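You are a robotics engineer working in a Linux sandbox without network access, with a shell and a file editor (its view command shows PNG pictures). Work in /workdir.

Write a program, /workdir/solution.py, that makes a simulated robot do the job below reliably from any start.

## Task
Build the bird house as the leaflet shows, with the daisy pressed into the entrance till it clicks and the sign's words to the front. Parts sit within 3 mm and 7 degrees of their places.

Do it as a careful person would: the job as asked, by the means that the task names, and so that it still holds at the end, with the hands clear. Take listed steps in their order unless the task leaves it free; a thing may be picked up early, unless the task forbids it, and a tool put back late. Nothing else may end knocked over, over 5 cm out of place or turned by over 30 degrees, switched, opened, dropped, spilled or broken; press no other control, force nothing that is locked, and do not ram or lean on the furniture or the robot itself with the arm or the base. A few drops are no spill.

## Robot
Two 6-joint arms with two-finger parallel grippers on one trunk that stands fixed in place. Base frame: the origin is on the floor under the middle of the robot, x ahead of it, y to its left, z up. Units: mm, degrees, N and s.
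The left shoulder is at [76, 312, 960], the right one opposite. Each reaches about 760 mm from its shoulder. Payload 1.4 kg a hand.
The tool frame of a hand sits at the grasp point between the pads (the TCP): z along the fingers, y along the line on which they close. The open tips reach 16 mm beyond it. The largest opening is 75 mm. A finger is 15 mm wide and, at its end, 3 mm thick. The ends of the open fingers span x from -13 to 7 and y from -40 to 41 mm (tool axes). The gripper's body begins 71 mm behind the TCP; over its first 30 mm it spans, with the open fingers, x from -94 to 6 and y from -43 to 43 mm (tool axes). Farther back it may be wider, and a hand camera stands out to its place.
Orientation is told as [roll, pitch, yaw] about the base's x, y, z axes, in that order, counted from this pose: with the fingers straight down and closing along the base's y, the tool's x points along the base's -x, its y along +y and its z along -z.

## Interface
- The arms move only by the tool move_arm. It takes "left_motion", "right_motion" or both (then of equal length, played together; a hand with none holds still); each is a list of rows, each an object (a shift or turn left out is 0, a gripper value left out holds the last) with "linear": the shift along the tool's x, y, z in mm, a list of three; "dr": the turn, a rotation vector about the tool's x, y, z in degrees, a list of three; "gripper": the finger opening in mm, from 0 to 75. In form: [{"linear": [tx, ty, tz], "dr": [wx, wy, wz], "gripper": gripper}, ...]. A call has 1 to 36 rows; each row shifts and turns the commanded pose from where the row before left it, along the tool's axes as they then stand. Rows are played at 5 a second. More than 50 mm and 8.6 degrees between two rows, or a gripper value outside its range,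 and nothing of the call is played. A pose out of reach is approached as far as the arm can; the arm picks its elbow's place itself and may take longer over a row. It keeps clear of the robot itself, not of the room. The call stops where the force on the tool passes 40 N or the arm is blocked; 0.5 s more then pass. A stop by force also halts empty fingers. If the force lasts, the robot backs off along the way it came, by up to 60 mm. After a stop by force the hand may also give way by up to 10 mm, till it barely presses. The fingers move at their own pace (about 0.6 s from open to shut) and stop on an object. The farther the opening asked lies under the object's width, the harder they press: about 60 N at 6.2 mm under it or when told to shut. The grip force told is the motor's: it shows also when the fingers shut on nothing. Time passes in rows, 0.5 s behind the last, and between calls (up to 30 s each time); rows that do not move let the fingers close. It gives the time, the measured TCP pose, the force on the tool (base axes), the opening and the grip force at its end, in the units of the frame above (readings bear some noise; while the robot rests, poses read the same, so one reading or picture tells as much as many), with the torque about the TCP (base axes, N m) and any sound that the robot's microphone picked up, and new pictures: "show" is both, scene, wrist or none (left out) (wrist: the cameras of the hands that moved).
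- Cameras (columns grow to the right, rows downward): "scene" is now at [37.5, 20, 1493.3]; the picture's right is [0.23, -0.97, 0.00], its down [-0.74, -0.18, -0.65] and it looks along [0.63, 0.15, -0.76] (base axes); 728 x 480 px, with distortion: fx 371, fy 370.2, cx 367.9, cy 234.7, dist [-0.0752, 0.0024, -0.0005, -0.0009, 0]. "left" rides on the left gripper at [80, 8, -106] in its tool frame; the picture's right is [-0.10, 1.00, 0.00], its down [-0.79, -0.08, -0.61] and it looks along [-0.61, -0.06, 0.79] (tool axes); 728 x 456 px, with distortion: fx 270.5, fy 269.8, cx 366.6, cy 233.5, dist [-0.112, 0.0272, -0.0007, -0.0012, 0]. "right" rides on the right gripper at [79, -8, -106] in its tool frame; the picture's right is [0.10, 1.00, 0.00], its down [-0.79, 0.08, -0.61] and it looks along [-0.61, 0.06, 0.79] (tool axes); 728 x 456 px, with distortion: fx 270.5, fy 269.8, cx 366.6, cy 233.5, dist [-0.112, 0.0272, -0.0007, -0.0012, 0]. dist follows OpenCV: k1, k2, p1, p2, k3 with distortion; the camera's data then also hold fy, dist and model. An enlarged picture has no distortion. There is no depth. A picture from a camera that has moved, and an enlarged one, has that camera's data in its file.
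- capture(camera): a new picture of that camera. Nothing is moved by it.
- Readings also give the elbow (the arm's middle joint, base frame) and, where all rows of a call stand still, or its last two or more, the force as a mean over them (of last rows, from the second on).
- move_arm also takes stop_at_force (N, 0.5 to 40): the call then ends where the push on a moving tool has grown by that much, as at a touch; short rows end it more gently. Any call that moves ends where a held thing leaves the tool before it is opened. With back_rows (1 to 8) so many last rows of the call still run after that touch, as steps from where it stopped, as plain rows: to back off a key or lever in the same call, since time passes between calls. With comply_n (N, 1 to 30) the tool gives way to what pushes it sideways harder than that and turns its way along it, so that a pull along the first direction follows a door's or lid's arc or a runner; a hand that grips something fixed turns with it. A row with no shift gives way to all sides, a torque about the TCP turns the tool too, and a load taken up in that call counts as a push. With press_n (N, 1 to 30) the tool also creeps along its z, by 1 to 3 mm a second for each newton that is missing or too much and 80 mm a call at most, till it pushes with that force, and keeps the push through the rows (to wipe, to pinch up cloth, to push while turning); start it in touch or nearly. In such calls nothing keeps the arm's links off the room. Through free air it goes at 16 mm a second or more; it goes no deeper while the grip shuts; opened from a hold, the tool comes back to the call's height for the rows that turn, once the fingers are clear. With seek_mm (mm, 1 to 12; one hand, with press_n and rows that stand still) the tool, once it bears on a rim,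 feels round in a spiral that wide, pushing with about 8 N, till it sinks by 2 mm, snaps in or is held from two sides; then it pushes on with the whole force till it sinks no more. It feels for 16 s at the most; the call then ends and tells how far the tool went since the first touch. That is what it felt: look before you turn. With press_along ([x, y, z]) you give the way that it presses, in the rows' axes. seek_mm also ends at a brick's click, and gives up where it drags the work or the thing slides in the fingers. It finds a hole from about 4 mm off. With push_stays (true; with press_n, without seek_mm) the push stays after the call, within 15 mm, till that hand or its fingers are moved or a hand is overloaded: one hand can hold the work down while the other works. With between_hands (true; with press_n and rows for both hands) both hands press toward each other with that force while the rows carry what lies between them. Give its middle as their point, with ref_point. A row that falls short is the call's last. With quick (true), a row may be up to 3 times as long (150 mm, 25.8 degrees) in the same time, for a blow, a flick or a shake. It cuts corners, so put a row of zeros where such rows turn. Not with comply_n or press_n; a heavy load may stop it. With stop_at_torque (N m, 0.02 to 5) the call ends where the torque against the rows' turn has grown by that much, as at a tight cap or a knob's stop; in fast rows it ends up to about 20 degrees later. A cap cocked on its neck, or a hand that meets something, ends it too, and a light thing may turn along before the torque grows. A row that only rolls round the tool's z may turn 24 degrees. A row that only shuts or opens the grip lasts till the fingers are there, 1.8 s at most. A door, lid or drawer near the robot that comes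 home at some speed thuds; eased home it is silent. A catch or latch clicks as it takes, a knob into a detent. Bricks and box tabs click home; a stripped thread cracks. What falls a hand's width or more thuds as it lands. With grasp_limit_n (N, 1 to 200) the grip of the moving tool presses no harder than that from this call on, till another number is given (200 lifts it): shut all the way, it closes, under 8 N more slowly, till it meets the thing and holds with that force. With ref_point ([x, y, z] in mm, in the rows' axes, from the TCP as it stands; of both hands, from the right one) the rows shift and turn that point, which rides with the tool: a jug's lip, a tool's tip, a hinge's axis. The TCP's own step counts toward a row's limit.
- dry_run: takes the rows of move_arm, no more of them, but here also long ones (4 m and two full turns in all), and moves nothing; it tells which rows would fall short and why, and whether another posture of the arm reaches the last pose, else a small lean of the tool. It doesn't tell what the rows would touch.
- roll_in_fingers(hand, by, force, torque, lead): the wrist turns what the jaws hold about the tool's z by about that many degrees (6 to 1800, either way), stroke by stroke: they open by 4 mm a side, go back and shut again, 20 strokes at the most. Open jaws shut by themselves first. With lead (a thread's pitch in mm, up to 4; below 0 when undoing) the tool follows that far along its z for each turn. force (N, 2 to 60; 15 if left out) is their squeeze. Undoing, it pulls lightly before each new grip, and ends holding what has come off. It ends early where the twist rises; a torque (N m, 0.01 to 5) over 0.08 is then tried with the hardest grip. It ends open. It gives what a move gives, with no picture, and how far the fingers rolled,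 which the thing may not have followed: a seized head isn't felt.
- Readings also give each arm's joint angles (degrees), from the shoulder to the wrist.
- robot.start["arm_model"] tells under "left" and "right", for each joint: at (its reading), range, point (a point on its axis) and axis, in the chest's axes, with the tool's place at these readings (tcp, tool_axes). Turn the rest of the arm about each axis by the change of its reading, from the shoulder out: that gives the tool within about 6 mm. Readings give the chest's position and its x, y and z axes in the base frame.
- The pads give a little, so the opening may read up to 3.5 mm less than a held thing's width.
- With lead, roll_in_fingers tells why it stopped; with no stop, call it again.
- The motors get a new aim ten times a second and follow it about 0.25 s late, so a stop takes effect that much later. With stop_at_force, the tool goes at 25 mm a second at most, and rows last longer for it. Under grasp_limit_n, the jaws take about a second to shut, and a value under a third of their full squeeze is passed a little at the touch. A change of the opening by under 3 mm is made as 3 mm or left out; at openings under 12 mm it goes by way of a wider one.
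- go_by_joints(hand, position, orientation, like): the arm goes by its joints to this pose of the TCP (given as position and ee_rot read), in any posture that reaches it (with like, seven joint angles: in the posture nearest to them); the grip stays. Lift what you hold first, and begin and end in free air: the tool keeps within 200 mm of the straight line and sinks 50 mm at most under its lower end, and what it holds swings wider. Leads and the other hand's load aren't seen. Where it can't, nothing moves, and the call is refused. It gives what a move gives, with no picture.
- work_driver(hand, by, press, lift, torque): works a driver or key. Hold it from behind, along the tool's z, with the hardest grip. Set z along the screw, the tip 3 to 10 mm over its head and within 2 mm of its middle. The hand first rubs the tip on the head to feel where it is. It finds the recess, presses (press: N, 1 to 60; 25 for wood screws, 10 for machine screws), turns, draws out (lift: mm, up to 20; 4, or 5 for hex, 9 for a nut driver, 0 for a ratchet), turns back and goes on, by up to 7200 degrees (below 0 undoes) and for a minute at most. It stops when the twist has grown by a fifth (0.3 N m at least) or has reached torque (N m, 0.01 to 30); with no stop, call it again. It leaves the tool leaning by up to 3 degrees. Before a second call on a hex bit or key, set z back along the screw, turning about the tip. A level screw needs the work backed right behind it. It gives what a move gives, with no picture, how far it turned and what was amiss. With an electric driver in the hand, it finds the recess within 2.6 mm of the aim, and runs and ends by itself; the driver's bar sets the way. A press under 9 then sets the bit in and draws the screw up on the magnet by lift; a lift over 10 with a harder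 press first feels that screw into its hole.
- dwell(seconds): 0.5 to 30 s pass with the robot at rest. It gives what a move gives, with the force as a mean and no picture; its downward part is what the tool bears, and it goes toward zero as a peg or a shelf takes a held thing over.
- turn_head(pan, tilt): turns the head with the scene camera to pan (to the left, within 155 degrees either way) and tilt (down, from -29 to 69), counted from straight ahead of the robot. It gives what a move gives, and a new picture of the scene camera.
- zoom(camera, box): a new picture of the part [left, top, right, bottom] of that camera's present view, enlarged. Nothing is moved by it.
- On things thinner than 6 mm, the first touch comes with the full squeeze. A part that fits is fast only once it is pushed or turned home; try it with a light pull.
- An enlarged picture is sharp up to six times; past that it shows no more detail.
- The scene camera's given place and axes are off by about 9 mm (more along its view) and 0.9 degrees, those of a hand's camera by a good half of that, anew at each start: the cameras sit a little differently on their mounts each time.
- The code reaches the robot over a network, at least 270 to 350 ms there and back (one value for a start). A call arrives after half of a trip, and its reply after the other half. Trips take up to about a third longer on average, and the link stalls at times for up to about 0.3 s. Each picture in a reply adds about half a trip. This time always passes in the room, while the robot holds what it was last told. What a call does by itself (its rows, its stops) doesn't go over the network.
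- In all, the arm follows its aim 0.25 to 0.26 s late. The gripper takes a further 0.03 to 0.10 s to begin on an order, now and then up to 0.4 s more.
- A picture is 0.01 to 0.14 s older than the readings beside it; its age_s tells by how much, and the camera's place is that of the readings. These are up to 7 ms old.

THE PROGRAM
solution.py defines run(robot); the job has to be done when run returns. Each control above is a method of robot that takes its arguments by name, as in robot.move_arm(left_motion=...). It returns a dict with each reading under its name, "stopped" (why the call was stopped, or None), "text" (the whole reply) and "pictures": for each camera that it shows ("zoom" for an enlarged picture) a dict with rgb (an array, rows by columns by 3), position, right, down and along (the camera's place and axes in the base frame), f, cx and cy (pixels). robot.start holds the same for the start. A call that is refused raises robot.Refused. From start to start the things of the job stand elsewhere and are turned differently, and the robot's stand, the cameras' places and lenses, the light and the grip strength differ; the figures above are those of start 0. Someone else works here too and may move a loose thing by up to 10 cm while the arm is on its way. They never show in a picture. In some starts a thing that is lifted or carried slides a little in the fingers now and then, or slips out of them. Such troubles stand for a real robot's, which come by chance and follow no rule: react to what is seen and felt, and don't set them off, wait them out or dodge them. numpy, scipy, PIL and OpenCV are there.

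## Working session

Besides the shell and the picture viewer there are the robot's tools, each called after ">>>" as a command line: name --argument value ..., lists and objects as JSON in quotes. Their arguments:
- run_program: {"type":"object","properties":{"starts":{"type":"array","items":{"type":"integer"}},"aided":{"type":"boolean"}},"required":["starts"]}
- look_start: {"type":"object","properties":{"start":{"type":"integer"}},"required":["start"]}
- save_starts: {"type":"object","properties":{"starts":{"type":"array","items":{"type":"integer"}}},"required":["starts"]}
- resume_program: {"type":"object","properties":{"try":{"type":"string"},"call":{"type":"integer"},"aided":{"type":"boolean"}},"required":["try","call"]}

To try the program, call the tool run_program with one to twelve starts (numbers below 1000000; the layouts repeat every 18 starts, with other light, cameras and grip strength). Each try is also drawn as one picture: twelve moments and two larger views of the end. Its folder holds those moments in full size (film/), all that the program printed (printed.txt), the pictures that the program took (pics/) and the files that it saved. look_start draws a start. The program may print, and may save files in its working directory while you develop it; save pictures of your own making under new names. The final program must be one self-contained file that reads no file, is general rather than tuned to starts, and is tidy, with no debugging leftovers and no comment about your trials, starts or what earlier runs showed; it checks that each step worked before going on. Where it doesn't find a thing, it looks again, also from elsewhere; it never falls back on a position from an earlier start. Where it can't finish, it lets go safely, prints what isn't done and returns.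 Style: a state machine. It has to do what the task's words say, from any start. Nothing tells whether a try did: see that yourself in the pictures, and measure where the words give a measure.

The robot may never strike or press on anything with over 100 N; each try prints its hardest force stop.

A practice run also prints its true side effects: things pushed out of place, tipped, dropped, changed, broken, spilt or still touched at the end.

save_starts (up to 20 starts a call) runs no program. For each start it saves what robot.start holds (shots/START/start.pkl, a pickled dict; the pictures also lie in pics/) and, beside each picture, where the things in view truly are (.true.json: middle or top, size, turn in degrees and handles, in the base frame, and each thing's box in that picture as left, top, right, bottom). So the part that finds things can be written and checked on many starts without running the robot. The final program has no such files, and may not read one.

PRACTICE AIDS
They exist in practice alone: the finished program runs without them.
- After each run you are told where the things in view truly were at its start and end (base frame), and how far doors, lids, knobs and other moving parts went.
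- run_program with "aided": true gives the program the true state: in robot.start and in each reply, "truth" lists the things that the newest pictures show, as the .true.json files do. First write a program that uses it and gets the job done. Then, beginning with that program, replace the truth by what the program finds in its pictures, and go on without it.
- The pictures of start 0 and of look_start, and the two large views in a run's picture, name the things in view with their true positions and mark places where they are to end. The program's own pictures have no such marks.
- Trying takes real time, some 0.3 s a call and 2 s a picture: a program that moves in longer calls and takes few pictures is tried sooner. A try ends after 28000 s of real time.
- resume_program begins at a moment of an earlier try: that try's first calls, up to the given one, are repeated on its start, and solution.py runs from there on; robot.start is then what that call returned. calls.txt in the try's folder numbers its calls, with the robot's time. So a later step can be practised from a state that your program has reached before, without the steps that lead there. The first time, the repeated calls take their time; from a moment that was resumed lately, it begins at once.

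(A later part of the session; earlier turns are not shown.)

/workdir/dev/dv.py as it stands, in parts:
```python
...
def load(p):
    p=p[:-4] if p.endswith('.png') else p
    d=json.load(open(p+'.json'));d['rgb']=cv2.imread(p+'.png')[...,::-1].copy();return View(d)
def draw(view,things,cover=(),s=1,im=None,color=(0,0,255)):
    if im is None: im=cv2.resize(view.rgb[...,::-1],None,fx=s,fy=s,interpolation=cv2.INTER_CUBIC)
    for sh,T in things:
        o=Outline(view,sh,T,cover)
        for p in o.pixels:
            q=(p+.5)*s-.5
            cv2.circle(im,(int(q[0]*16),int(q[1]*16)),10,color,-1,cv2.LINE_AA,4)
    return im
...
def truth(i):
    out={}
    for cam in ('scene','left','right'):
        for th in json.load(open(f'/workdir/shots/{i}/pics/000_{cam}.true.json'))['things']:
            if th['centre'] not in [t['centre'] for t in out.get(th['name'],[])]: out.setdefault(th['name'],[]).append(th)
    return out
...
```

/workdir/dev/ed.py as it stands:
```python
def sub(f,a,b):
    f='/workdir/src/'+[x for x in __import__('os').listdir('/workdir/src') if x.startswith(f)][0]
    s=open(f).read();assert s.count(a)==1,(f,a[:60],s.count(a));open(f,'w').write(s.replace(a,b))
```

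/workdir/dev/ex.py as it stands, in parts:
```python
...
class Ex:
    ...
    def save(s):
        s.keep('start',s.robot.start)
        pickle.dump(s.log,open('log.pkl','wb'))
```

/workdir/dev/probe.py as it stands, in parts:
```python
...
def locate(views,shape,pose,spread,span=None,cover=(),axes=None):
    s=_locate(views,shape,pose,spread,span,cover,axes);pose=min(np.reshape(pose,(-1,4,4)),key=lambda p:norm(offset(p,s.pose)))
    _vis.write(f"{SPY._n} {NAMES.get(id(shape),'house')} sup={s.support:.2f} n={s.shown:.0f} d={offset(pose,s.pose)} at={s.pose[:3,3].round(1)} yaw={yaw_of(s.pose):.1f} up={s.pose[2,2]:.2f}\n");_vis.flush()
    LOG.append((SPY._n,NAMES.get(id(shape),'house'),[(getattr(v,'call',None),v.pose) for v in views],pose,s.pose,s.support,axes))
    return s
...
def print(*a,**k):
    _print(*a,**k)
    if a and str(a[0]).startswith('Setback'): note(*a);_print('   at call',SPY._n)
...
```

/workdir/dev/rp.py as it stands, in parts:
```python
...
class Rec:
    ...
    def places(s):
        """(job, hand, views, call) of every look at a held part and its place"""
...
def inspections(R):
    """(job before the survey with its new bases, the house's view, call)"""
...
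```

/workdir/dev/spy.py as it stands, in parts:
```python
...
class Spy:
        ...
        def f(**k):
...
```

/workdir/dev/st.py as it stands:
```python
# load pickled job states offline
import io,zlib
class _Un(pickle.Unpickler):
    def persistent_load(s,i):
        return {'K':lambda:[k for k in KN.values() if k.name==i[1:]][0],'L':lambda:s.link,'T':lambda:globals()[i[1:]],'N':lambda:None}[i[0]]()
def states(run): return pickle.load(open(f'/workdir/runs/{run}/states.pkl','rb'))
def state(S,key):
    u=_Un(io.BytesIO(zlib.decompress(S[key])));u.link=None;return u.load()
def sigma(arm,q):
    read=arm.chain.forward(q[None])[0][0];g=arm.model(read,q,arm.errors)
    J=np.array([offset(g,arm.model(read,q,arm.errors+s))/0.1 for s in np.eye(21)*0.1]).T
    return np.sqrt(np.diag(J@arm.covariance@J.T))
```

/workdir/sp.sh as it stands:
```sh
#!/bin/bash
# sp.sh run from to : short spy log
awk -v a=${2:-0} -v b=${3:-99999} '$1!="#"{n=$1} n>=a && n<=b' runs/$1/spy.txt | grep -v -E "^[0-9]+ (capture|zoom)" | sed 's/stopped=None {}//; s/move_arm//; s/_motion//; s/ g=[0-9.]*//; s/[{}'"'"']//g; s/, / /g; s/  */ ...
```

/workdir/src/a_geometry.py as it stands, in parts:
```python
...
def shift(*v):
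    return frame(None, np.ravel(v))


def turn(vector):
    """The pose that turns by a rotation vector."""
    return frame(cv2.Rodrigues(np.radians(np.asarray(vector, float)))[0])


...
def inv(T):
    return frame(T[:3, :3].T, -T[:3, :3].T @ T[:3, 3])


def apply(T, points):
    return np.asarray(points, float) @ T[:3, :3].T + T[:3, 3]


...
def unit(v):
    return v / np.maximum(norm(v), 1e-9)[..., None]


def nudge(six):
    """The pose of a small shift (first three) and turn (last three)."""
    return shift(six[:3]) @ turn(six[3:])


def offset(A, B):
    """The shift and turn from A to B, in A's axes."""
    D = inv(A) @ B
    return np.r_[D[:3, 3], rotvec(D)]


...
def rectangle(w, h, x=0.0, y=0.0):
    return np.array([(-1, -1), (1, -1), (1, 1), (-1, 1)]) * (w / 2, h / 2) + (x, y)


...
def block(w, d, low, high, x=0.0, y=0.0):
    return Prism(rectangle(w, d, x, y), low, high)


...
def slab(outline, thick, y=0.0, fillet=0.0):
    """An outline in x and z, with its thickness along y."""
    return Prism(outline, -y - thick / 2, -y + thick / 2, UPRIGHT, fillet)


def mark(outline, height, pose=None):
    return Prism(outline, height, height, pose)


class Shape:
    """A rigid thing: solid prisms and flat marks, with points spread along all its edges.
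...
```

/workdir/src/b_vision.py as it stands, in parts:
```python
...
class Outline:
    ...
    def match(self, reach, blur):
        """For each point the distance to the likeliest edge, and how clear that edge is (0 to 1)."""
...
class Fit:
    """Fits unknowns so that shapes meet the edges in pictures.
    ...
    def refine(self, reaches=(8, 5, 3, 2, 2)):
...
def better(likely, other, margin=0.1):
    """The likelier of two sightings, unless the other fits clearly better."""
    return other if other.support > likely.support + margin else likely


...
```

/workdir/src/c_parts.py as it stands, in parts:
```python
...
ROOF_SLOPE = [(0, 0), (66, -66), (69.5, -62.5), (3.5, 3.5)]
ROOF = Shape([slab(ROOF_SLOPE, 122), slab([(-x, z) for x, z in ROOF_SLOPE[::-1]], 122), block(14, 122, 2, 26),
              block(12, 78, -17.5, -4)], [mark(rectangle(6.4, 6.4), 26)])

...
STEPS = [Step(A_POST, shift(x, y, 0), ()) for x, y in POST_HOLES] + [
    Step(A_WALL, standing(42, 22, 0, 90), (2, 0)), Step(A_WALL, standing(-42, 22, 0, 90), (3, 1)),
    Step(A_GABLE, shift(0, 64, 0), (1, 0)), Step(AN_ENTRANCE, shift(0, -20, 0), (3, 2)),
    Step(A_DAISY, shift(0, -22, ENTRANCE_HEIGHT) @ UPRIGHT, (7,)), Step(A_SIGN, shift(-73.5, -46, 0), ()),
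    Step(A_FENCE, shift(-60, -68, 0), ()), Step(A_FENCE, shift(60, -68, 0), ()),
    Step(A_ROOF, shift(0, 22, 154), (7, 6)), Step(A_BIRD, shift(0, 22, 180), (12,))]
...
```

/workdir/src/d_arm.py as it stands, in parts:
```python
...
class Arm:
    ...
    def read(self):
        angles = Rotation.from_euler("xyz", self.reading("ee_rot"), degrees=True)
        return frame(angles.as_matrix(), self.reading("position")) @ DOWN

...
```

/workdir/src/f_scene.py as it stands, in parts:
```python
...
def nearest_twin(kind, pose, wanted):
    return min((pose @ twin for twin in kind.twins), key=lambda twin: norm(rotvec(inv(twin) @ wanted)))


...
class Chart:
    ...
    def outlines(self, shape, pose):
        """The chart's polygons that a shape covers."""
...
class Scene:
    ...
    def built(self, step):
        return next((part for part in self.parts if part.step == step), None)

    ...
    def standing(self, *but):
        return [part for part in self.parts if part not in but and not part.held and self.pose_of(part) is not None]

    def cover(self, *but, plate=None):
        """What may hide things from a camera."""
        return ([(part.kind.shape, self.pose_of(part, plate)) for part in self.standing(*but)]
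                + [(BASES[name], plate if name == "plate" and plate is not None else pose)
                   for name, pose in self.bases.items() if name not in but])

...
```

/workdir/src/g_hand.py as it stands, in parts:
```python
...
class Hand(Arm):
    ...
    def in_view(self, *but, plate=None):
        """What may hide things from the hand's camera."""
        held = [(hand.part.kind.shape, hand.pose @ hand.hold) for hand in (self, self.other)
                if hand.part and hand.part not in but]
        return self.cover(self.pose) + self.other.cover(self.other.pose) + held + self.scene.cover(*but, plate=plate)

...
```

```bash
cd /workdir && awk '$1>=640 && $1<=696' runs/029_start4/vision.txt | grep -E "roof|bird|house|plate|gable" | cut -c1-150 | head -60; grep -E "seat|push_home" runs/029_start4/spy.txt | tail -22 | cut -c1-120
```

```text
648 plate sup=0.00 n=0 d=[0. 0. 0. 0. 0. 0.] at=[442.4  32.  766. ] yaw=-91.9 up=1.00
648 house sup=0.69 n=179 d=[-0.23 -0.99  0.06 -0.26 -0.04  0.69] at=[441.4  32.3 766.1] yaw=-91.2 up=1.00
648 roof sup=0.57 n=213 d=[-0.87 -1.31  1.38 -1.46 -0.02 -0.37] at=[465.4  31.  921.3] yaw=88.4 up=1.00
652 plate sup=0.95 n=127 d=[ 0.01 -0.01  0.02 -0.    0.   -0.01] at=[442.4  32.  766. ] yaw=-91.9 up=1.00
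653 plain gable sup=0.00 n=0 d=[ 0.  0.  0.  0. -0. -0.] at=[506.4  30.2 766.1] yaw=87.4 up=1.00
653 entrance gable sup=0.44 n=9 d=[-0.13  0.4   0.14  0.44 -0.38  0.55] at=[422.8  32.8 766.6] yaw=-92.2 up=1.00
653 roof sup=0.63 n=134 d=[ 1.48 -0.45 -0.22  0.56  0.1   0.82] at=[466.2  31.8 921.2] yaw=88.5 up=1.00
656 bird sup=0.80 n=147 d=[-1.32  0.06 -0.31  0.12  0.09  1.16] at=[ 547.4 -389.8  766.5] yaw=-160.6 up=1.00
656 bird sup=0.80 n=147 d=[-1.36  0.11 -0.34  0.11  0.11  1.29] at=[ 547.5 -389.8  766.5] yaw=-160.5 up=1.00
668 bird sup=0.87 n=239 d=[ 0.64  0.14  0.47  0.31 -0.84  0.32] at=[ 463.4   29.3 1002.7] yaw=-92.0 up=1.00
668 bird sup=0.87 n=239 d=[ 0.64  0.16  0.47  0.35 -0.85  0.3 ] at=[ 463.4   29.3 1002.7] yaw=-92.0 up=1.00
668 plate sup=0.00 n=0 d=[0. 0. 0. 0. 0. 0.] at=[442.4  32.  766. ] yaw=-91.9 up=1.00
668 house sup=0.83 n=83 d=[ 0.1   1.32 -0.97 -0.33  0.04  0.49] at=[443.7  31.9 765. ] yaw=-91.5 up=1.00
668 roof sup=0.77 n=101 d=[-0.    0.   -0.09 -0.05 -0.01 -0.  ] at=[467.9  30.3 920.2] yaw=88.2 up=1.00
673 bird sup=0.86 n=294 d=[ 0.67  0.27  0.44  0.52 -0.83  0.3 ] at=[465.5  32.2 966.1] yaw=-91.2 up=1.00
673 bird sup=0.86 n=294 d=[ 0.67  0.29  0.42  0.52 -0.83  0.28] at=[465.6  32.2 966.1] yaw=-91.2 up=1.00
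673 plate sup=0.00 n=0 d=[0. 0. 0. 0. 0. 0.] at=[443.4  31.9 765.3] yaw=-91.6 up=1.00
673 house sup=0.69 n=98 d=[ 0.72  0.19  0.74 -0.47  0.04  0.03] at=[443.5  31.2 766.1] yaw=-91.5 up=1.00
673 roof sup=0.73 n=116 d=[-0.06 -0.59  0.52  0.62 -0.01  0.08] at=[469.3  29.3 921.6] yaw=88.2 up=1.00
677 bird sup=0.87 n=301 d=[ 0.67  0.26  0.43  0.56 -0.83  0.26] at=[469.4  30.5 962.6] yaw=-91.8 up=1.00
677 bird sup=0.87 n=301 d=[ 0.66  0.26  0.42  0.53 -0.82  0.24] at=[469.4  30.5 962.6] yaw=-91.8 up=1.00
677 plate sup=0.00 n=0 d=[0. 0. 0. 0. 0. 0.] at=[443.5  31.2 766.1] yaw=-91.5 up=1.00
677 house sup=0.73 n=99 d=[-0.12  0.34 -0.54  0.02 -0.06 -0.16] at=[443.9  31.3 765.5] yaw=-91.7 up=1.00
677 roof sup=0.76 n=116 d=[-0.01  0.03  0.03  0.01 -0.01 -0.  ] at=[469.5  29.5 921.1] yaw=88.0 up=1.00
688 plate sup=0.00 n=0 d=[0. 0. 0. 0. 0. 0.] at=[442.4  32.  766. ] yaw=-91.9 up=1.00
688 house sup=0.64 n=109 d=[-0.77  2.95 -1.05 -0.58  0.12  0.44] at=[445.3  32.7 765. ] yaw=-91.5 up=1.00
688 house sup=0.58 n=85 d=[-0.58  2.16 -0.59 -0.81  0.1   0.33] at=[444.6  32.5 765.4] yaw=-91.6 up=1.00
688 house sup=0.59 n=70 d=[ 0.25 -0.45 -0.42 -0.47 -0.09  0.21] at=[444.1  32.3 765. ] yaw=-91.4 up=1.00
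688 bird sup=0.84 n=270 d=[0.96 1.09 1.99 0.77 0.47 0.72] at=[470.2  30.7 946.7] yaw=-90.8 up=1.00
692 plate sup=0.95 n=127 d=[-0.    0.    0.02 -0.   -0.    0.01] at=[442.4  32.  766. ] yaw=-91.9 up=1.00
693 plain gable sup=0.00 n=0 d=[ 0.  0.  0. -0.  0.  0.] at=[506.4  30.2 766.1] yaw=87.4 up=1.00
693 entrance gable sup=0.44 n=9 d=[-0.13  0.43  0.16  0.16 -0.37  0.47] at=[422.9  32.8 766.6] yaw=-92.3 up=1.00
693 roof sup=0.61 n=116 d=[ 1.48 -0.28 -0.14  0.08  0.15  0.72] at=[466.5  31.7 921.7] yaw=88.5 up=1.00
693 bird sup=0.24 n=132 d=[-0.08  0.46  0.37 -2.3  -0.5  -3.68] at=[465.9  30.3 948.4] yaw=-94.9 up=1.00
694 bird sup=0.14 n=116 d=[-0.03  0.37  0.2   0.73 -1.14  0.34] at=[464.7  31.3 946.2] yaw=-91.6 up=1.00
694 bird sup=0.89 n=125 d=[-0.33  6.26 -0.4   0.83 -1.02 -0.95] at=[470.6  31.4 945.6] yaw=-92.9 up=1.00
#   push_home [ 1.6 -4.6  8.7 -1.7 -0.3 -0.6]
#   seat (np.True_, array([-0.9, -1.3,  1.4, -1.5, -0. , -0.4]))
#   push_home [ 0.   1.5  1.1  0.   0.5 -0.1]
#   seat (np.True_, array([1. , 1.1, 2. , 0.8, 0.5, 0.7]))
#   push_home [-2.3  4.2 -1.2  0.9 -1.1  0.1]
#   seat (np.False_, array([ 0.3,  1.8,  2.6, -3.5,  0.4, -0.7]))
#   seat (np.False_, array([ 0.5,  2.1,  2.1, -5.2,  0.5,  0.1]))
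#   push_home [ 0.9  5.1  0.   0.8 -0.4  0.2]
#   seat (np.False_, array([ 0.6,  1.6,  2.5, -2.5,  0.7, -0.7]))
#   seat (np.False_, array([ 0.9,  2.1,  1.6, -2.1,  1.2,  0.4]))
#   push_home [ 0.5  2.9 -0.3 -0.2 -0.   0.1]
#   seat (np.False_, array([0.8, 0.9, 2.8, 1.1, 0.2, 0.4]))
#   seat (np.False_, array([ 0.7,  2. ,  2.2, -1.9,  0.8, -0.2]))
#   push_home [-0.1  2.4  0.2  0.3 -0.8  0.1]
#   seat (np.False_, array([ 0.2,  0.7,  2.6, -3.6,  0.7,  3. ]))
#   seat (np.False_, array([ 0.4,  1.2,  2.4, -1.5,  0.6, -0.6]))
#   push_home [ 1.9  1.2  0.4  0.5 -0.3 -0.4]
#   seat False
#   seat (np.False_, array([ 0.9,  2.5,  2.1, -1.4,  0.7, -0.4]))
#   push_home [ 2.   2.7  1.5  0.6  0.2 -0.5]
#   seat False
#   seat (np.False_, array([ 0.2,  1.1,  3.2, -1.2, -0.5, -0.4]))
```

```bash
cd /workdir && ls runs/029_start4/film; python -c "
from PIL import Image
im=Image.open('runs/029_start4/film.png');print(im.size)
w,h=im.size
im.crop((0,int(h*0.55),w,h)).save('dev/v.png')"; ./sp.sh 029_start4 608 650 150 | grep -v "^# *\(choose\|steady\)" | tail -42
```

```text
00_0s.png
01_86s.png
02_146s.png
03_275s.png
04_495s.png
05_651s.png
06_858s.png
07_1018s.png
08_1261s.png
09_1597s.png
10_1768s.png
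11_1970s.png
(1280, 1000)
608 turn_head pan: 0 tilt: 52 t=1170.8 p=[196.3 -525.4 1017.9] r=[0.7 -4.9 -54.6] f=[0.1 -0.1 -0.5] gap=13.2 stopped=None stops so far: 1 the hardest 
# pick roof 12 R14/30
611 right: 31 t=1180.6 p=[462.5 -224.0 896.8] r=[1.9 -34.5 -1.2] f=[-3.2 -0.9 0.0] gap=28.1 stopped=None stops so far: 1 the hardest at 41 Nstops so f
614 right: 6 t=1184.2 p=[476.8 -224.0 869.4] r=[1.2 -33.9 -1.0] f=[-1.4 -0.2 -0.1] gap=28.1 stopped=None stops so far: 1 the hardest at 41 Nstops so f
615 right: 5 t=1186.0 p=[485.0 -227.9 854.6] r=[1.0 -33.9 -1.0] f=[-1.1 0.3 -0.2] gap=28.1 stopped=None stops so far: 1 the hardest at 41 Nstops so fa
616 right: 1 t=1187.2 p=[486.2 -227.9 852.4] r=[0.9 -33.8 -1.0] f=[-2.3 -0.6 0.1] gap=28.1 stopped=None stops so far: 1 the hardest at 41 Nstops so fa
617 right: 1 t=1188.5 p=[487.3 -227.6 853.1] r=[0.9 -34.0 -1.0] f=[-2.1 0.3 0.5] gap=13.2 stopped=None stops so far: 1 the hardest at 41 Nstops so far
618 right: 6 t=1190.6 p=[485.3 -227.1 880.1] r=[0.7 -32.8 -0.8] f=[0.4 0.1 -1.4] gap=13.2 stopped=None stops so far: 1 the hardest at 41 Nstops so far
# carry roof 12 R14/30
619 right: 25 t=1196.7 p=[444.2 39.0 1017.5] r=[3.7 -32.2 -2.8] f=[-2.1 -4.0 -3.1] gap=13.2 stopped=None stops so far: 1 the hardest at 41 Nstops so f
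# mouth [[-0.2 7.6 49.5] [-0.2 7.6 49.0]] rot [-0.4 0.1 0. ] lag [-0.5 0.3 4.5]
# insert roof 12 R14/30
622 right: 6 t=1201.9 p=[451.9 39.0 983.1] r=[3.3 -31.5 -2.7] f=[-6.1 -5.2 -3.4] gap=13.2 stopped=None stops so far: 1 the hardest at 41 Nstops so far
623 right: 4 t=1203.6 p=[452.6 38.2 971.0] r=[3.1 -31.4 -2.7] f=[2.5 1.7 -0.2] gap=13.2 stopped=None stops so far: 1 the hardest at 41 Nstops so far: 
# mouth [[0.8 3.4 8.4] [1.0 3.4 6.3]] rot [-1.5 0.5 -0.2] lag [-3.9 0.8 -1.4]
626 right: 3 t=1211.0 p=[458.6 38.0 983.3] r=[4.4 -31.0 -3.3] f=[-6.1 -6.9 -4.5] gap=13.2 stopped=None stops so far: 1 the hardest at 41 Nstops so far
627 right: 4 t=1212.7 p=[457.9 38.1 970.8] r=[3.9 -30.2 -2.9] f=[1.8 0.8 -0.2] gap=13.2 stopped=None stops so far: 1 the hardest at 41 Nstops so far: 
628 right: 2 t=1214.0 p=[458.4 37.6 969.4] r=[4.2 -30.5 -3.1] f=[3.3 3.3 2.5] gap=13.2 stopped=None stops so far: 1 the hardest at 41 Nstops so far: 1
# mouth [[1.4 -3.2 3.3] [1.4 -3.2 3.8]] rot [ 0.3 -1. 0. ] lag [ 0.2 -0.5 2.8]
631 right: 4 t=1221.7 p=[454.7 35.9 975.9] r=[3.0 -30.3 -2.6] f=[6.8 6.5 1.3] gap=13.2 stopped=None stops so far: 1 the hardest at 41 Nstops so far: 1
632 right: 4 t=1223.3 p=[454.0 36.2 965.8] r=[2.9 -30.3 -2.4] f=[2.4 2.0 0.4] gap=13.2 stopped=None stops so far: 1 the hardest at 41 Nstops so far: 1
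# mouth [[-3.6 -0.2 0.0] [-3.1 -0.2 0.6]] rot [ 0.4 0.1 -0.4] lag [-2.3 0.6 0.2]
635 right: 4 t=1228.0 p=[453.9 39.8 983.9] r=[3.5 -30.8 -2.5] f=[-6.9 -5.5 -4.6] gap=13.2 stopped=None stops so far: 1 the hardest at 41 Nstops so far
636 right: 4 t=1229.7 p=[453.1 39.7 968.7] r=[2.8 -30.3 -2.2] f=[-3.9 -4.8 -3.0] gap=13.2 stopped=None stops so far: 1 the hardest at 41 Nstops so far
# mouth [[0.6 1.3 3.7] [1.0 1.3 4.5]] rot [ 0.6 0.1 -0.3] lag [-2.9 0.6 0.2]
639 right: 4 t=1234.4 p=[453.5 39.4 961.7] r=[2.8 -31.0 -2.1] f=[-2.6 -3.2 -2.9] gap=13.2 stopped=None stops so far: 1 the hardest at 41 Nstops so far
# lead -2.6 -> [ 0.6 0.1 -2.9 -0.1 0.1 -0.2]
640 right: 2 t=1235.7 p=[453.7 39.6 958.1] r=[2.8 -31.0 -2.1] f=[2.1 2.6 0.5] gap=13.2 stopped=None stops so far: 1 the hardest at 41 Nstops so far: 1
# lead -5.5 -> [ 0.8 -0.1 -6.5 -0.1 0.1 -0.2]
641 right: 2 t=1237.0 p=[454.0 40.6 953.6] r=[3.0 -31.2 -2.2] f=[5.0 5.2 0.8] gap=13.2 stopped=None stops so far: 1 the hardest at 41 Nstops so far: 1
642 right: 2 t=1238.2 p=[456.3 39.9 952.5] r=[3.2 -31.8 -2.4] f=[2.6 2.1 1.8] gap=13.2 stopped=None stops so far: 1 the hardest at 41 Nstops so far: 1
643 right: 5 t=1240.1 p=[455.6 40.7 950.7] r=[3.3 -32.0 -2.5] f=[4.4 3.5 5.3] gap=13.2 stopped=None stops so far: 1 the hardest at 41 Nstops so far: 1
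644 right: 7 t=1242.4 p=[457.4 40.0 955.9] r=[3.3 -32.6 -2.8] f=[4.8 6.1 1.6] gap=13.2 stopped=None stops so far: 1 the hardest at 41 Nstops so far: 1
# push_home [ 1.6 -4.6 8.7 -1.7 -0.3 -0.6]
# release roof 12 R14/30
645 right: 1 t=1244.0 p=[457.6 41.9 954.7] r=[3.5 -32.8 -2.8] f=[0.1 0.7 0.5] gap=22.4 stopped=None stops so far: 1 the hardest at 41 Nstops so far: 1
646 right: 8 t=1246.5 p=[436.7 44.6 995.2] r=[4.0 -33.5 -2.9] f=[0.6 0.2 0.2] gap=22.4 stopped=None stops so far: 1 the hardest at 41 Nstops so far: 1
# check roof 12 R14/30
# seat (np.True_ array([-0.9 -1.3 1.4 -1.5 -0. -0.4]))
# survey roof 12 R14/30
649 right: 36 t=1256.7 p=[303.8 -495.2 1021.5] r=[-3.1 -9.7 -43.4] f=[4.0 -1.7 2.5] gap=22.4 stopped=None stops so far: 1 the hardest at 41 Nstops so 
650 right: 9 t=1259.5 p=[195.2 -525.0 1020.9] r=[0.0 -4.7 -54.9] f=[-1.7 1.7 -1.1] gap=22.4 stopped=None stops so far: 1 the hardest at 41 Nstops so f
```

View /workdir/dev/v.png

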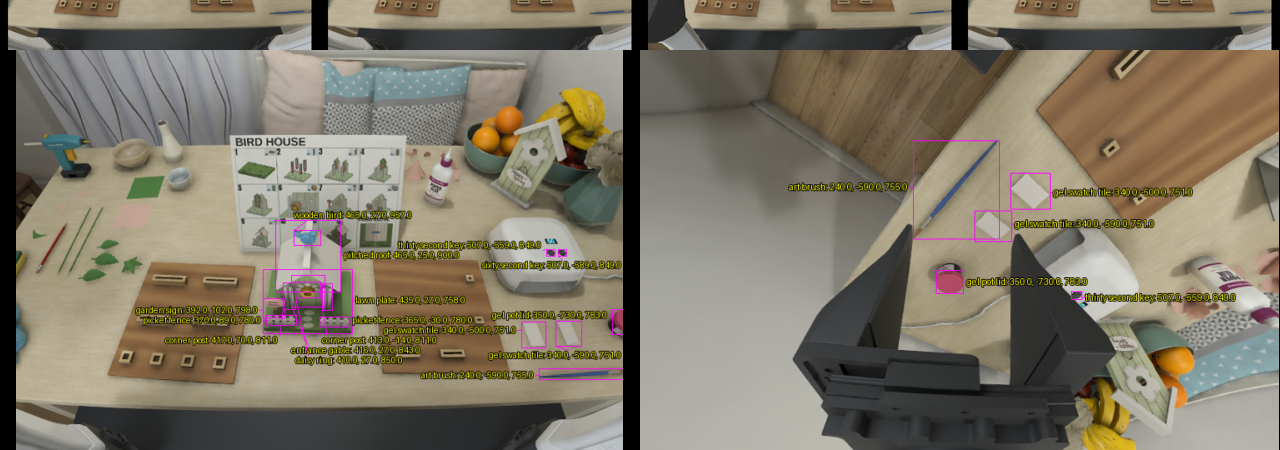

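```bash
cd /workdir && grep -l "truly" -r runs/029_start4 | head; cat > dev/t43.py <<'E'
exec(open('/workdir/dev/rp.py').read())
for run in sys.argv[1:]:
    R=Rec(run);print('==',run)
    for j,view,n in inspections(R):
        sc=j.scene
        for part in (p for p in sc.standing() if p.step in (12,13) or p.step in(6,7) and sc.built(11) and not sc.built(12)):
            slot=nearest_twin(part.kind,STEPS[part.step].slot,part.seat);P=sc.bases['plate'];pose=P@slot;cover=sc.cover(part)
            out=f'{n} {part.kind.name[:5]} hand {(part.seat-slot)[:3,3].round(1)}'
            if part.step<12:
                b=locate([view], part.kind.shape, pose, (1,1,.3,3,1,1), (None,None,None,(4,0.25),None,None), cover, pose)
                out+=f' {b.support:.2f} tip {(apply(inv(P)@b.pose,(0,0,154))-apply(slot,(0,0,154))).round(1)}'
            else:
              for dz in (0.3,3):
                b=locate([view], part.kind.shape, pose, (4,4,dz,1,1.5,3), ((6,.5),(10,.5),None,None,None,None), cover, P@STEPS[part.step].slot)
                out+=f' | {b.support:.2f} {(inv(P)@b.pose-slot)[:3,3].round(1)} {offset(pose,b.pose)[3:].round(1)}'
            print(out,flush=True)
E
export OMP_NUM_THREADS=1; (python dev/t43.py 029_start4 029_start12 > /tmp/a0 2>&1 &  python dev/t43.py 028_start44 028_start6 029_start5 > /tmp/a1 2>&1; wait); cat /tmp/a0 /tmp/a1 | cut -c1-230
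python - <<'E'
from PIL import Image
ims=[Image.open(f'/workdir/runs/{r}/film.png').crop((20,740,620,960)) for r in ('029_start12','028_start44','028_start6','029_start5')]
o=Image.new('RGB',(1200,440))
for k,i in enumerate(ims): o.paste(i,(600*(k%2),220*(k//2)))
o.resize((1800,660),Image.LANCZOS).save('/workdir/dev/v.png')
E
```

```text
runs/029_start4/solution.py
== 029_start4
610 plain hand [-0.3  0.   0.1] 0.79 tip [-0.7  0.3  0. ]
610 entra hand [ 0.1 -0.2  0.2] 0.77 tip [-0.1  0.5  0. ]
653 roof hand [0.9 1.3 1.4] | 0.62 [-0.8  4.9 -0. ] [0.4 0.1 0.4] | 0.62 [-0.8  5.2 -0.3] [0.4 0.1 0.4]
693 roof hand [0.9 1.9 1.9] | 0.63 [-0.8  3.3  0. ] [-0.8  0.   0.5] | 0.64 [-0.7  3.1  0.3] [-0.8  0.   0.5]
693 bird hand [1.  1.1 2. ] | 0.94 [-0.6  6.   0. ] [ 0.5 -0.4 -0.7] | 0.94 [-0.7  6.   0. ] [ 0.5 -0.4 -0.6]
755 roof hand [0.9 1.8 2.1] | 0.56 [-0.7  2.1 -0. ] [-0.6  0.1  0.4] | 0.59 [-0.8  4.1 -0.4] [0.3 0.1 0.4]
829 roof hand [0.9 1.2 2.3] | 0.62 [-0.5  4.1  0. ] [-0.8 -0.   0.4] | 0.62 [-0.4  3.9  0.4] [-0.8  0.   0.4]
870 roof hand [0.9 1.2 2.6] | 0.60 [-0.4  4.   0. ] [-0.7 -0.   0.5] | 0.64 [-0.3  3.8  0.4] [-0.8  0.   0.5]
928 roof hand [0.9 0.7 3. ] | 0.58 [-0.1  4.3 -0. ] [-0.5  0.   0.4] | 0.64 [0.  4.1 0.6] [-0.8  0.   0.3]
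970 roof hand [0.9 1.1 3.3] | 0.56 [ 0.1  4.4 -0. ] [0.1 0.1 0.4] | 0.62 [0.1 4.4 0.5] [-0.7  0.   0.4]
== 029_start12
750 plain hand [-0.  -0.2 -0.4] 0.91 tip [-0.8 -0.  -0. ]
750 entra hand [ 0.  -0.2  0.8] 0.85 tip [-0.2  0.2  0. ]
766 plain hand [-0.  -0.2 -0.4] 0.91 tip [-0.8 -0.  -0. ]
766 entra hand [ 0.  -0.2  0.8] 0.87 tip [-0.2  0.2  0. ]
794 roof hand [-1.1  2.5 -0.2] | 0.69 [ 0.1  1.8 -0. ] [ 0.9 -0.  -0. ] | 0.75 [-0.   3.1 -1.7] [0.8 0.  0.1]
831 roof hand [-1.3  2.3 -0.1] | 0.73 [ 0.1  2.6 -0. ] [1.  0.  0.1] | 0.74 [ 0.   3.6 -1.6] [0.9 0.  0.1]
831 bird hand [-0.7  2.1  0.4] | 0.91 [ 0.3  2.2 -0. ] [ 0.6 -0.4 -0.5] | 0.95 [ 0.2  2.9 -0.9] [ 0.6 -0.4 -0.5]
== 028_start44
647 plain hand [0.  0.2 0.1] 0.77 tip [-0.5  0.4 -0. ]
647 entra hand [-0.4 -1.   0.2] 0.89 tip [-0.1  0.2  0. ]
682 roof hand [ 0.3  1.4 -0.3] | 0.71 [ 0.1  1.8 -0.1] [1.1 0.1 0.3] | 0.74 [-0.   3.1 -1.8] [0.9 0.1 0.3]
724 roof hand [ 0.3  1.5 -0.3] | 0.73 [-0.1  3.2 -0. ] [0.9 0.2 0.3] | 0.74 [-0.2  4.4 -1.5] [0.8 0.1 0.2]
724 bird hand [-0.3  1.7 -0.6] | 0.93 [ 0.   2.6 -0. ] [ 0.4 -0.5  0.1] | 0.96 [-0.   3.2 -0.7] [ 0.5 -0.4  0.2]
== 028_start6
657 plain hand [-0.6 -0.1 -0.1] 0.46 tip [ 1.6  2.  -0. ]
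657 entra hand [ 0.3 -0.2  0.5] 0.80 tip [0.6 0.7 0. ]
688 roof hand [0.9 1.7 0.2] | 0.60 [ 0.2  1.5 -0. ] [0.7 0.1 0.5] | 0.59 [ 0.2  2.5 -1.1] [0.7 0.1 0.5]
737 roof hand [1.  2.1 0.5] | 0.56 [-0.1  1.6 -0. ] [0.4 0.1 0.5] | 0.55 [-0.1  2.2 -0.8] [0.4 0.1 0.5]
737 bird hand [1.1 1.5 0.4] | 0.93 [ 0.1  2.6 -0. ] [ 0.5 -0.4  0.4] | 0.94 [ 0.1  3.3 -0.9] [ 0.5 -0.4  0.4]
== 029_start5
599 plain hand [-0.5 -0.7 -0.1] 0.84 tip [-0.8 -0.3 -0. ]
599 entra hand [-0.1 -0.8  0.3] 0.82 tip [0.6 0.4 0. ]
637 roof hand [-0.4  0.1 -0.3] | 0.64 [ 0.4 -1.6 -0. ] [ 0.7 -0.1  0.6] | 0.69 [ 0.2  0.  -1.8] [ 0.8 -0.   0.8]
673 roof hand [-0.3  0.1 -0.2] | 0.68 [ 0.2  0.9 -0.1] [ 1.  -0.   0.7] | 0.72 [ 0.   2.2 -1.8] [ 0.8 -0.   0.7]
673 bird hand [-0.3  0.4 -0.4] | 0.91 [ 0.5  0.5 -0. ] [ 0.6 -0.6 -0. ] | 0.93 [ 0.2  1.6 -1.4] [ 0.5 -0.5  0. ]
```

View /workdir/dev/v.png

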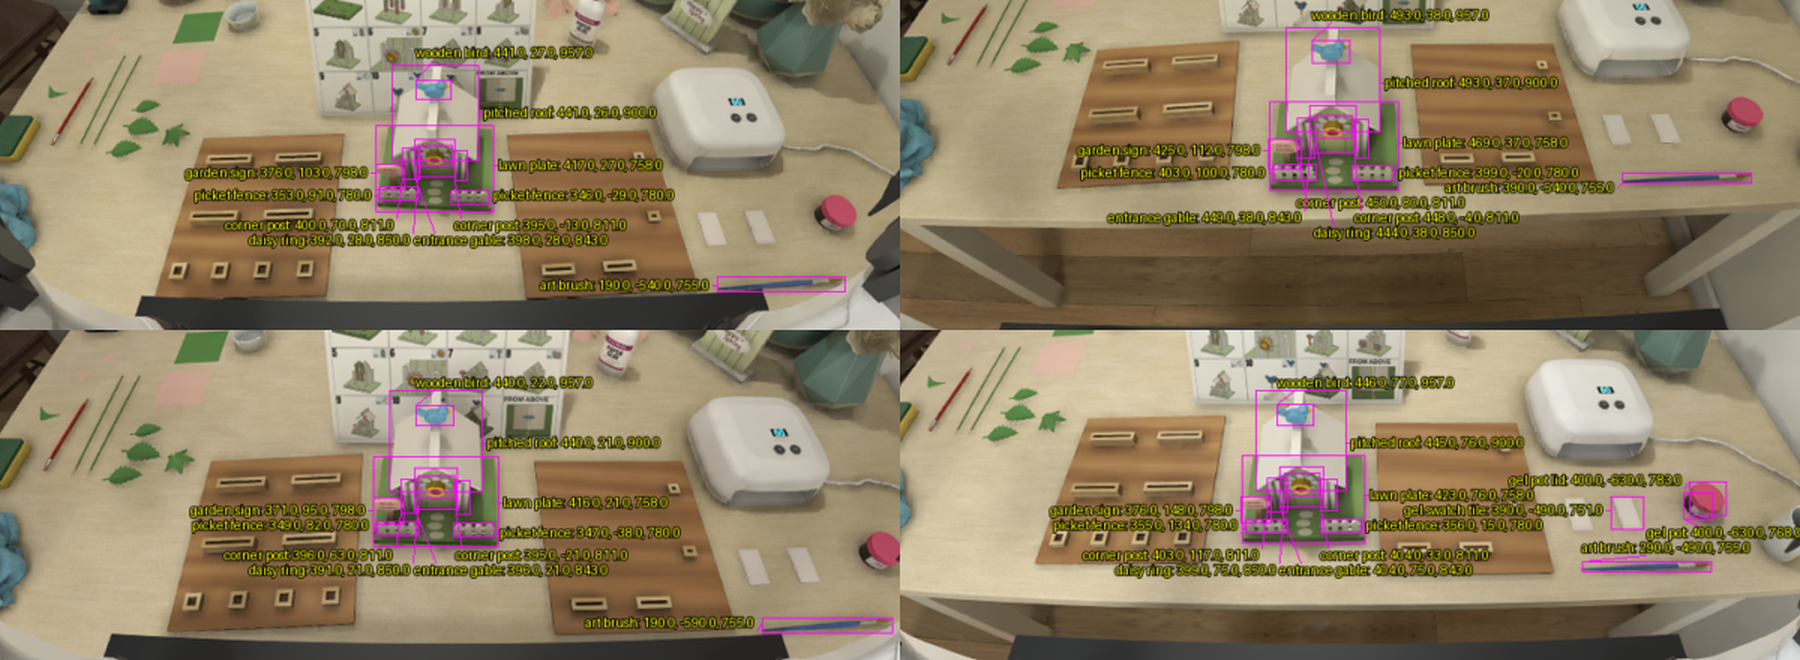

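```bash
cd /workdir && cat > dev/t44.py <<'E'
exec(open('/workdir/dev/rp.py').read())
R=Rec('029_start5');ims=[]
for j,view,n in inspections(R):
    if n==637:
        sc=j.scene;part=sc.built(12);pose=sc.bases['plate']@shift(0,0.3,0)@STEPS[12].slot
        a=cv2.resize(view.rgb[...,::-1],None,fx=2,fy=2,interpolation=cv2.INTER_CUBIC);b=draw(view,[(ROOF,pose)],sc.cover(part),2)
        cv2.imwrite('/workdir/dev/v.png',np.hstack([a[:800,330:1130],b[:800,330:1130]]))
E
python dev/t44.py
```

```text
(no output)
```

View /workdir/dev/v.png

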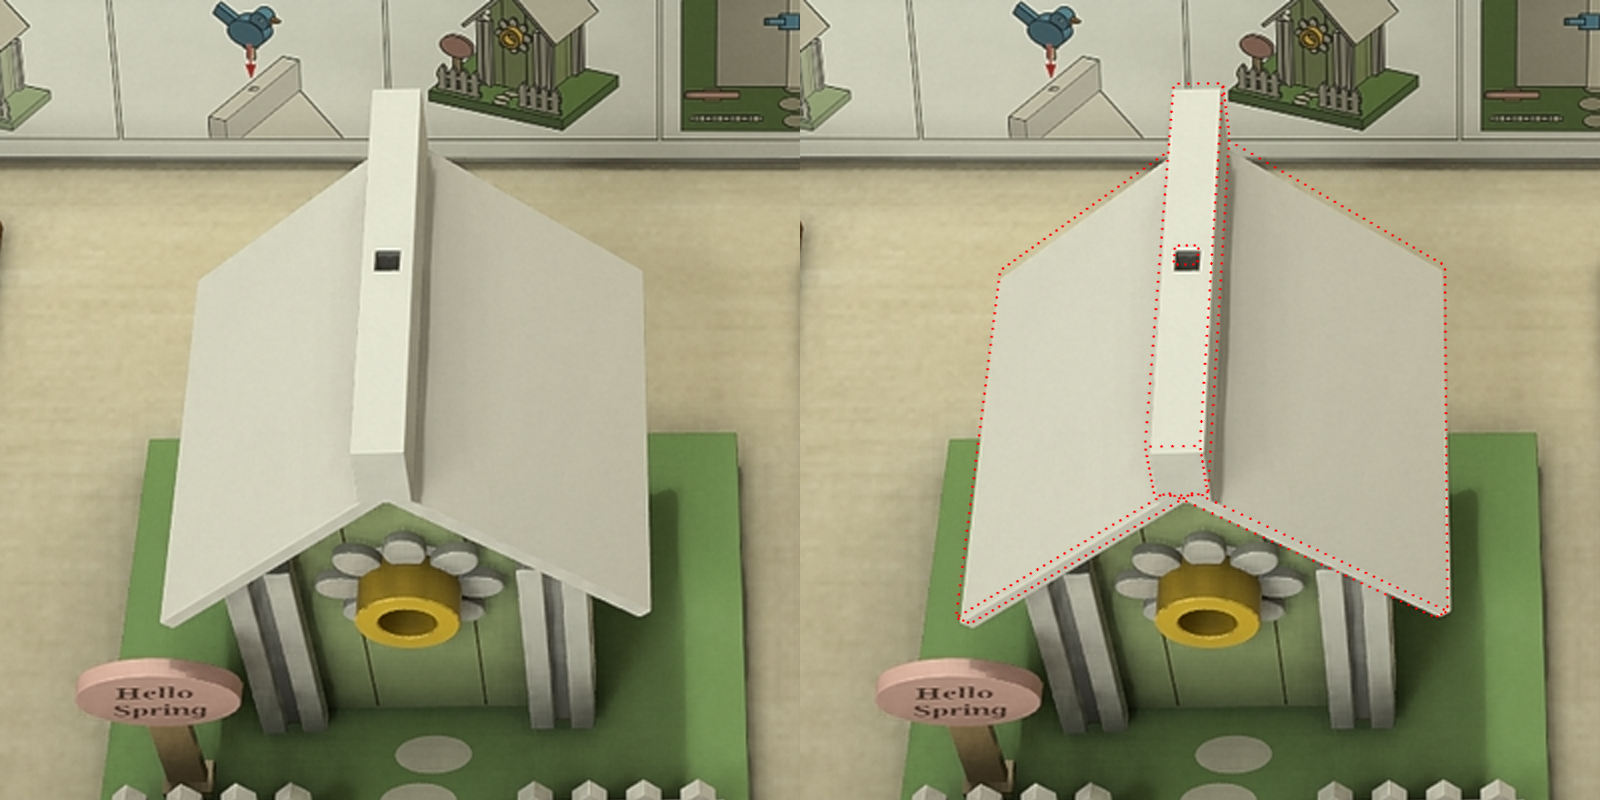

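```bash
cd /workdir && cat > dev/t45.py <<'E'
exec(open('/workdir/dev/rp.py').read())
print([t for t in truth(0)['pitched roof']][0]['size'])
cases=[]
for run in ['029_start5','029_start12','028_start44','028_start6','029_start4']:
    R=Rec(run);L=pickle.load(open(f'/workdir/runs/{run}/log.pkl','rb'));seen=set()
    es=[e for e in L if e[1]=='roof' and e[5]>0.55]
    for e in es:
        n,p=e[2][-1]
        kind=('head' if p[2,3]>1400 else 'hand', e[4][2,3]>900, e[4][2,3]>930)
        if kind in seen or kind[2]: continue
        seen.add(kind);v=load(R.files[n]);v.pose=p;cases.append([run,n,kind,v,e[4]])
def model(p):
    L,s,t,rw,rh,RL,hole,z0=p
    sl=[(0,z0),(s,z0-s),(s+t,z0-s+t),(t,z0+t)]
    return Shape([slab(sl,L),slab([(-x,z) for x,z in sl[::-1]],L),block(rw,RL,2,rh)],[mark(rectangle(hole,hole),rh)])
def cost(p,keep=False):
    sh=model(p);tot=[]
    for c in cases:
        piv=c[4];f=Fit([(c[3],sh,lambda v:piv@nudge(v))],(5,5,5,3,3,3)).refine((5,3,2) if keep else (3,2))
        (o,_),=f.outlines();gap,clear=o.match(3,0.8);tot.append((o.share*clear/(1+(gap/0.5)**2)).sum()/o.share.sum())
        if keep: c[4]=piv@nudge(f.value)
    return np.array(tot)
p=np.array([122,66,3.5,14,26,122,6.4,0.]);best=cost(p,True);print(len(cases),best)
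for step in (1,1,.5,.5,.25):
    for k in range(8):
        for d in (step,-step):
            q=p.copy();q[k]+=d*(.5 if k in(2,6,3) else 1);c=cost(q)
            if c.mean()>best.mean()+.0005: p,best=q,c;break
    best=cost(p,True);print(p,best.mean().round(3),flush=True)
print(best,[c[2][:2] for c in cases])
E
python dev/t45.py
```

```text
[139.0, 122.0, 92.0]
20 [0.54 0.52 0.5  0.54 0.54 0.54 0.51 0.55 0.56 0.53 0.47 0.55 0.49 0.56 0.53 0.55 0.53 0.53 0.37 0.44]
[121.   67.    3.5  14.   26.  123.    6.9   0. ] 0.62
[122.   67.    3.5  14.   26.  124.    6.9   0. ] 0.66
[121.5  67.    3.5  14.   26.5 124.    6.9   0.5] 0.673
[121.5  67.    3.5  14.   26.5 124.    6.9   0.5] 0.672
[121.75  67.     3.38  13.88  26.5  124.     6.78   0.5 ] 0.687
[0.8  0.71 0.63 0.72 0.81 0.69 0.69 0.77 0.77 0.7  0.6  0.72 0.64 0.73 0.68 0.74 0.8  0.74 0.39 0.4 ] [('head', np.False_), ('hand', np.False_), ('hand', np.True_), ('head', np.True_), ('head', np.False_), ('hand', np.False_), ('hand', np.True_), ('head', np.True_), ('head', np.False_), ('hand', np.False_), ('hand', np.True_), ('head', np.True_), ('head', np.False_), ('hand', np.False_), ('hand', np.True_), ('head', np.True_), ('head', np.False_), ('hand', np.False_), ('hand', np.True_), ('head', np.True_)]
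```

```bash
cd /workdir && sed -i 's/^p=np.array(\[122,66,3.5,14,26,122,6.4,0.\])/p=np.array([120,66,3.5,14,26,122,6.7,0.])/; s/for step in (1,1,.5,.5,.25):/for step in (.5,.5,.25,.25):/; s/for k in range(8):/for k in (0,1,2,3,4,6,7):/' dev/t45.py && python dev/t45.py | cut -c1-200
```

```text
[139.0, 122.0, 92.0]
20 [0.75 0.63 0.59 0.69 0.77 0.65 0.67 0.71 0.71 0.64 0.58 0.67 0.66 0.68 0.68 0.71 0.74 0.68 0.34 0.39]
[120.    66.     3.5   13.75  26.   122.     6.7    0.  ] 0.671
[120.    66.     3.5   13.75  26.   122.     6.7    0.  ] 0.671
[119.75  66.     3.5   13.75  26.   122.     6.7    0.  ] 0.674
[119.75  66.     3.5   13.75  26.   122.     6.7    0.  ] 0.673
[0.77 0.69 0.62 0.71 0.77 0.66 0.71 0.74 0.73 0.69 0.6  0.7  0.64 0.71 0.72 0.74 0.76 0.73 0.37 0.4 ] [('head', np.False_), ('hand', np.False_), ('hand', np.True_), ('head', np.True_), ('head', np.Fal
```

```bash
cd /workdir && cat > dev/e1.py <<'E'
exec(open('/workdir/dev/ed.py').read())
sub('c_parts','''ROOF = Shape([slab(ROOF_SLOPE, 122), slab([(-x, z) for x, z in ROOF_SLOPE[::-1]], 122), block(14, 122, 2, 26),
              block(12, 78, -17.5, -4)], [mark(rectangle(6.4, 6.4), 26)])''','''ROOF = Shape([slab(ROOF_SLOPE, 120), slab([(-x, z) for x, z in ROOF_SLOPE[::-1]], 120), block(14, 122, 2, 26),
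              block(12, 78, -17.5, -4)], [mark(rectangle(6.7, 6.7), 26)])''')
E
python dev/e1.py; cat > dev/t41.py <<'E'
exec(open('/workdir/dev/rp.py').read())
for run in sys.argv[1:]:
    R=Rec(run);print('==',run);last=None
    for j,h,views,n in R.places():
        kind=h.part.kind
        if kind.sink>50 and h.taken_by.width<8 or j.plan.goal.step is None: continue
        hand=h.pose;before=h.first_hold;cover=h.in_view(h.part)
        lean, depth = 4 if kind.rolls else 0.8, 0.7 if h.taken_by.width < 8 else 2.5
        sight = apply(before, kind.mouth).mean(0) - h.mount[:3, 3]
        axes = hand @ turn(Y * np.degrees(np.arctan2(sight[0], sight[2])))
        a=better(*[locate(order, kind.shape, hand @ before, (1 + reach / 3, 0.7, depth, lean, lean, lean),((reach, 0.3), (1, 0.25), None, None, None, None), cover, axes) for order, reach in ((views, 1.5), (views[::-1], 6))], 0.04)
        down = -unit(hand[2, :3] * (1, 0, 1))
        b=locate(views,kind.shape,[hand@shift(down*d)@before for d in (3,5,7,9,11)],(1.5,.7,depth,lean,lean,lean),((1.5,.3),(1,.25),None,None,None,None),cover,axes)
        tag=f'{kind.name[:5]}{j.plan.goal.step} {h.taken_by.width:.0f}'
        if tag!=last: print(f'\n{n} {tag}:',end='');last=tag;k=0
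        k+=1
        if k>6: continue
        ms=[apply(inv(hand@before)@s.pose,kind.mouth).mean(0)-kind.mouth.mean(0) for s in (a,b)]
        print(f' {a.support*100:.0f}({ms[0][2]:.0f})/{b.support*100:.0f}({ms[1][2]:.0f})'+('*' if b.support>a.support+.02 and abs(ms[0][2]-ms[1][2])>1 else ''),end='',flush=True)
    print()
E
export OMP_NUM_THREADS=1; (python dev/t41.py 029_start4 028_start6 > /tmp/a0 2>&1 &  python dev/t41.py 029_start12 029_start5 > /tmp/a1 2>&1; wait); cat /tmp/a0 /tmp/a1
```

```text
== 029_start4

66 post3 20: 91(0)/90(0) 88(0)/69(-2) 91(0)/73(-2)
125 post0 20: 83(0)/60(-3) 87(1)/67(-3) 87(1)/73(-3)
166 post1 20: 84(-0)/83(-1) 89(-0)/88(-1) 92(-0)/91(-0)
204 post2 20: 87(-0)/88(-0) 86(-0)/68(-4) 84(-0)/68(-4)
342 plain6 71: 75(-0)/77(-0) 79(-0)/76(-0)
463 daisy8 30: 70(0)/70(1) 75(1)/75(1) 80(0)/78(0)
510 sign9 6: 79(-0)/76(-2) 78(-0)/73(-2) 77(-0)/74(-2)
550 fence10 64: 57(2)/55(1) 61(1)/61(1) 63(2)/62(1)
586 fence11 5: 64(-0)/52(-3) 66(-0)/51(-7) 67(-0)/55(-3)
621 roof12 14: 75(0)/75(0) 77(0)/77(0) 77(0)/77(0) 75(0)/75(0) 76(0)/76(0)
668 bird13 53: 87(0)/88(0) 86(0)/87(0) 87(0)/87(0) 91(1)/90(0) 87(1)/87(1) 88(1)/88(1)
== 028_start6

62 post3 20: 84(0)/55(-3) 87(0)/62(-10) 86(0)/67(-3)
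129 post0 20: 83(1)/70(-2) 84(1)/72(-1) 83(1)/70(-2)
164 post1 20: 81(0)/55(-10) 86(0)/62(-10) 88(-3)/88(-3) 88(-3)/88(-3) 88(-3)/88(-3)
213 post2 20: 85(0)/84(0) 85(0)/85(0) 86(0)/86(0) 86(0)/86(0)
359 plain6 71: 91(0)/90(0) 88(0)/86(0) 89(0)/86(0)
452 daisy8 30: 68(-0)/68(-0) 74(-0)/74(-0) 75(-0)/75(-0)
498 sign9 6: 78(0)/58(-3) 80(1)/57(-3) 80(0)/72(-2) 74(0)/56(-3) 80(0)/60(-3) 79(0)/55(-4)
590 fence10 64: 70(-1)/70(-1) 74(-1)/74(-1) 72(-1)/72(-1)
624 fence11 5: 66(-0)/65(-1) 69(-0)/67(-1) 71(-0)/68(-1) 70(-0)/65(-1) 72(-0)/71(-1)
668 roof12 14: 73(-3)/72(-3) 77(-3)/78(-3)
701 bird13 53: 84(0)/84(0) 84(0)/84(0) 84(0)/84(0) 85(0)/85(0) 85(0)/85(0) 84(0)/84(0)
== 029_start12

66 post3 20: 84(1)/58(-4) 82(1)/70(-2) 83(1)/66(-6)
199 post0 20: 81(-0)/80(-1) 82(-1)/83(-1) 81(-0)/82(-1) 84(-0)/85(-1) 83(-0)/84(-1)
245 post1 20: 81(-0)/80(-1) 82(-0)/82(-0) 79(-0)/80(-1) 78(0)/81(-1)
289 post2 20: 68(-1)/67(-1) 86(-0)/85(-0) 88(-0)/87(-0)
468 plain6 71: 84(1)/83(0) 87(1)/85(0) 87(1)/85(0)
570 daisy8 30: 70(0)/71(0) 74(0)/73(0) 75(-0)/75(-0)
615 sign9 6: 73(0)/55(-3) 75(0)/76(-2) 73(0)/73(-2) 72(-0)/74(-2) 74(0)/75(-2)
691 fence10 64: 65(1)/65(-0) 69(0)/70(-0) 69(1)/65(-1)
726 fence11 5: 65(-0)/49(-4) 63(-0)/61(-1) 66(-0)/49(-3)
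761 roof12 14: 18(-0)/27(-11)* 72(0)/73(0) 72(0)/72(0) 72(0)/73(0)
804 bird13 14: 81(-3)/82(-4) 80(-3)/79(-4) 78(-3)/79(-4) 78(-3)/78(-4)
== 029_start5

66 post3 20: 85(-3)/85(-3) 84(-3)/85(-3) 84(-3)/85(-3) 84(-3)/86(-3)
133 post0 20: 69(-0)/67(-4) 85(-0)/85(-0) 88(-0)/88(-0)
168 post1 20: 72(0)/67(-3) 86(0)/71(-4)
199 post2 20: 83(-1)/82(-1) 81(-1)/81(-1) 80(-1)/79(-1)
336 plain6 71: 92(1)/90(1) 93(1)/90(1) 90(1)/89(1)
385 entra7 71: 85(0)/85(0) 84(0)/85(0)
442 daisy8 30: 71(-1)/71(-1) 69(-1)/70(-1) 72(-0)/72(-0)
489 sign9 48: 93(-0)/93(-0) 93(-0)/93(-0) 94(-1)/93(-1) 91(-0)/90(-0) 93(-1)/93(-1) 92(-1)/92(-0)
542 fence10 64: 77(-1)/77(-1) 79(-1)/79(-1) 78(-1)/78(-1)
575 fence11 5: 64(0)/51(-7) 65(0)/52(-7) 72(0)/62(-7)
611 roof12 14: 71(0)/72(0) 71(0)/72(0) 71(0)/72(0)
649 bird13 53: 89(1)/89(0) 85(1)/85(1) 85(1)/85(1)
```

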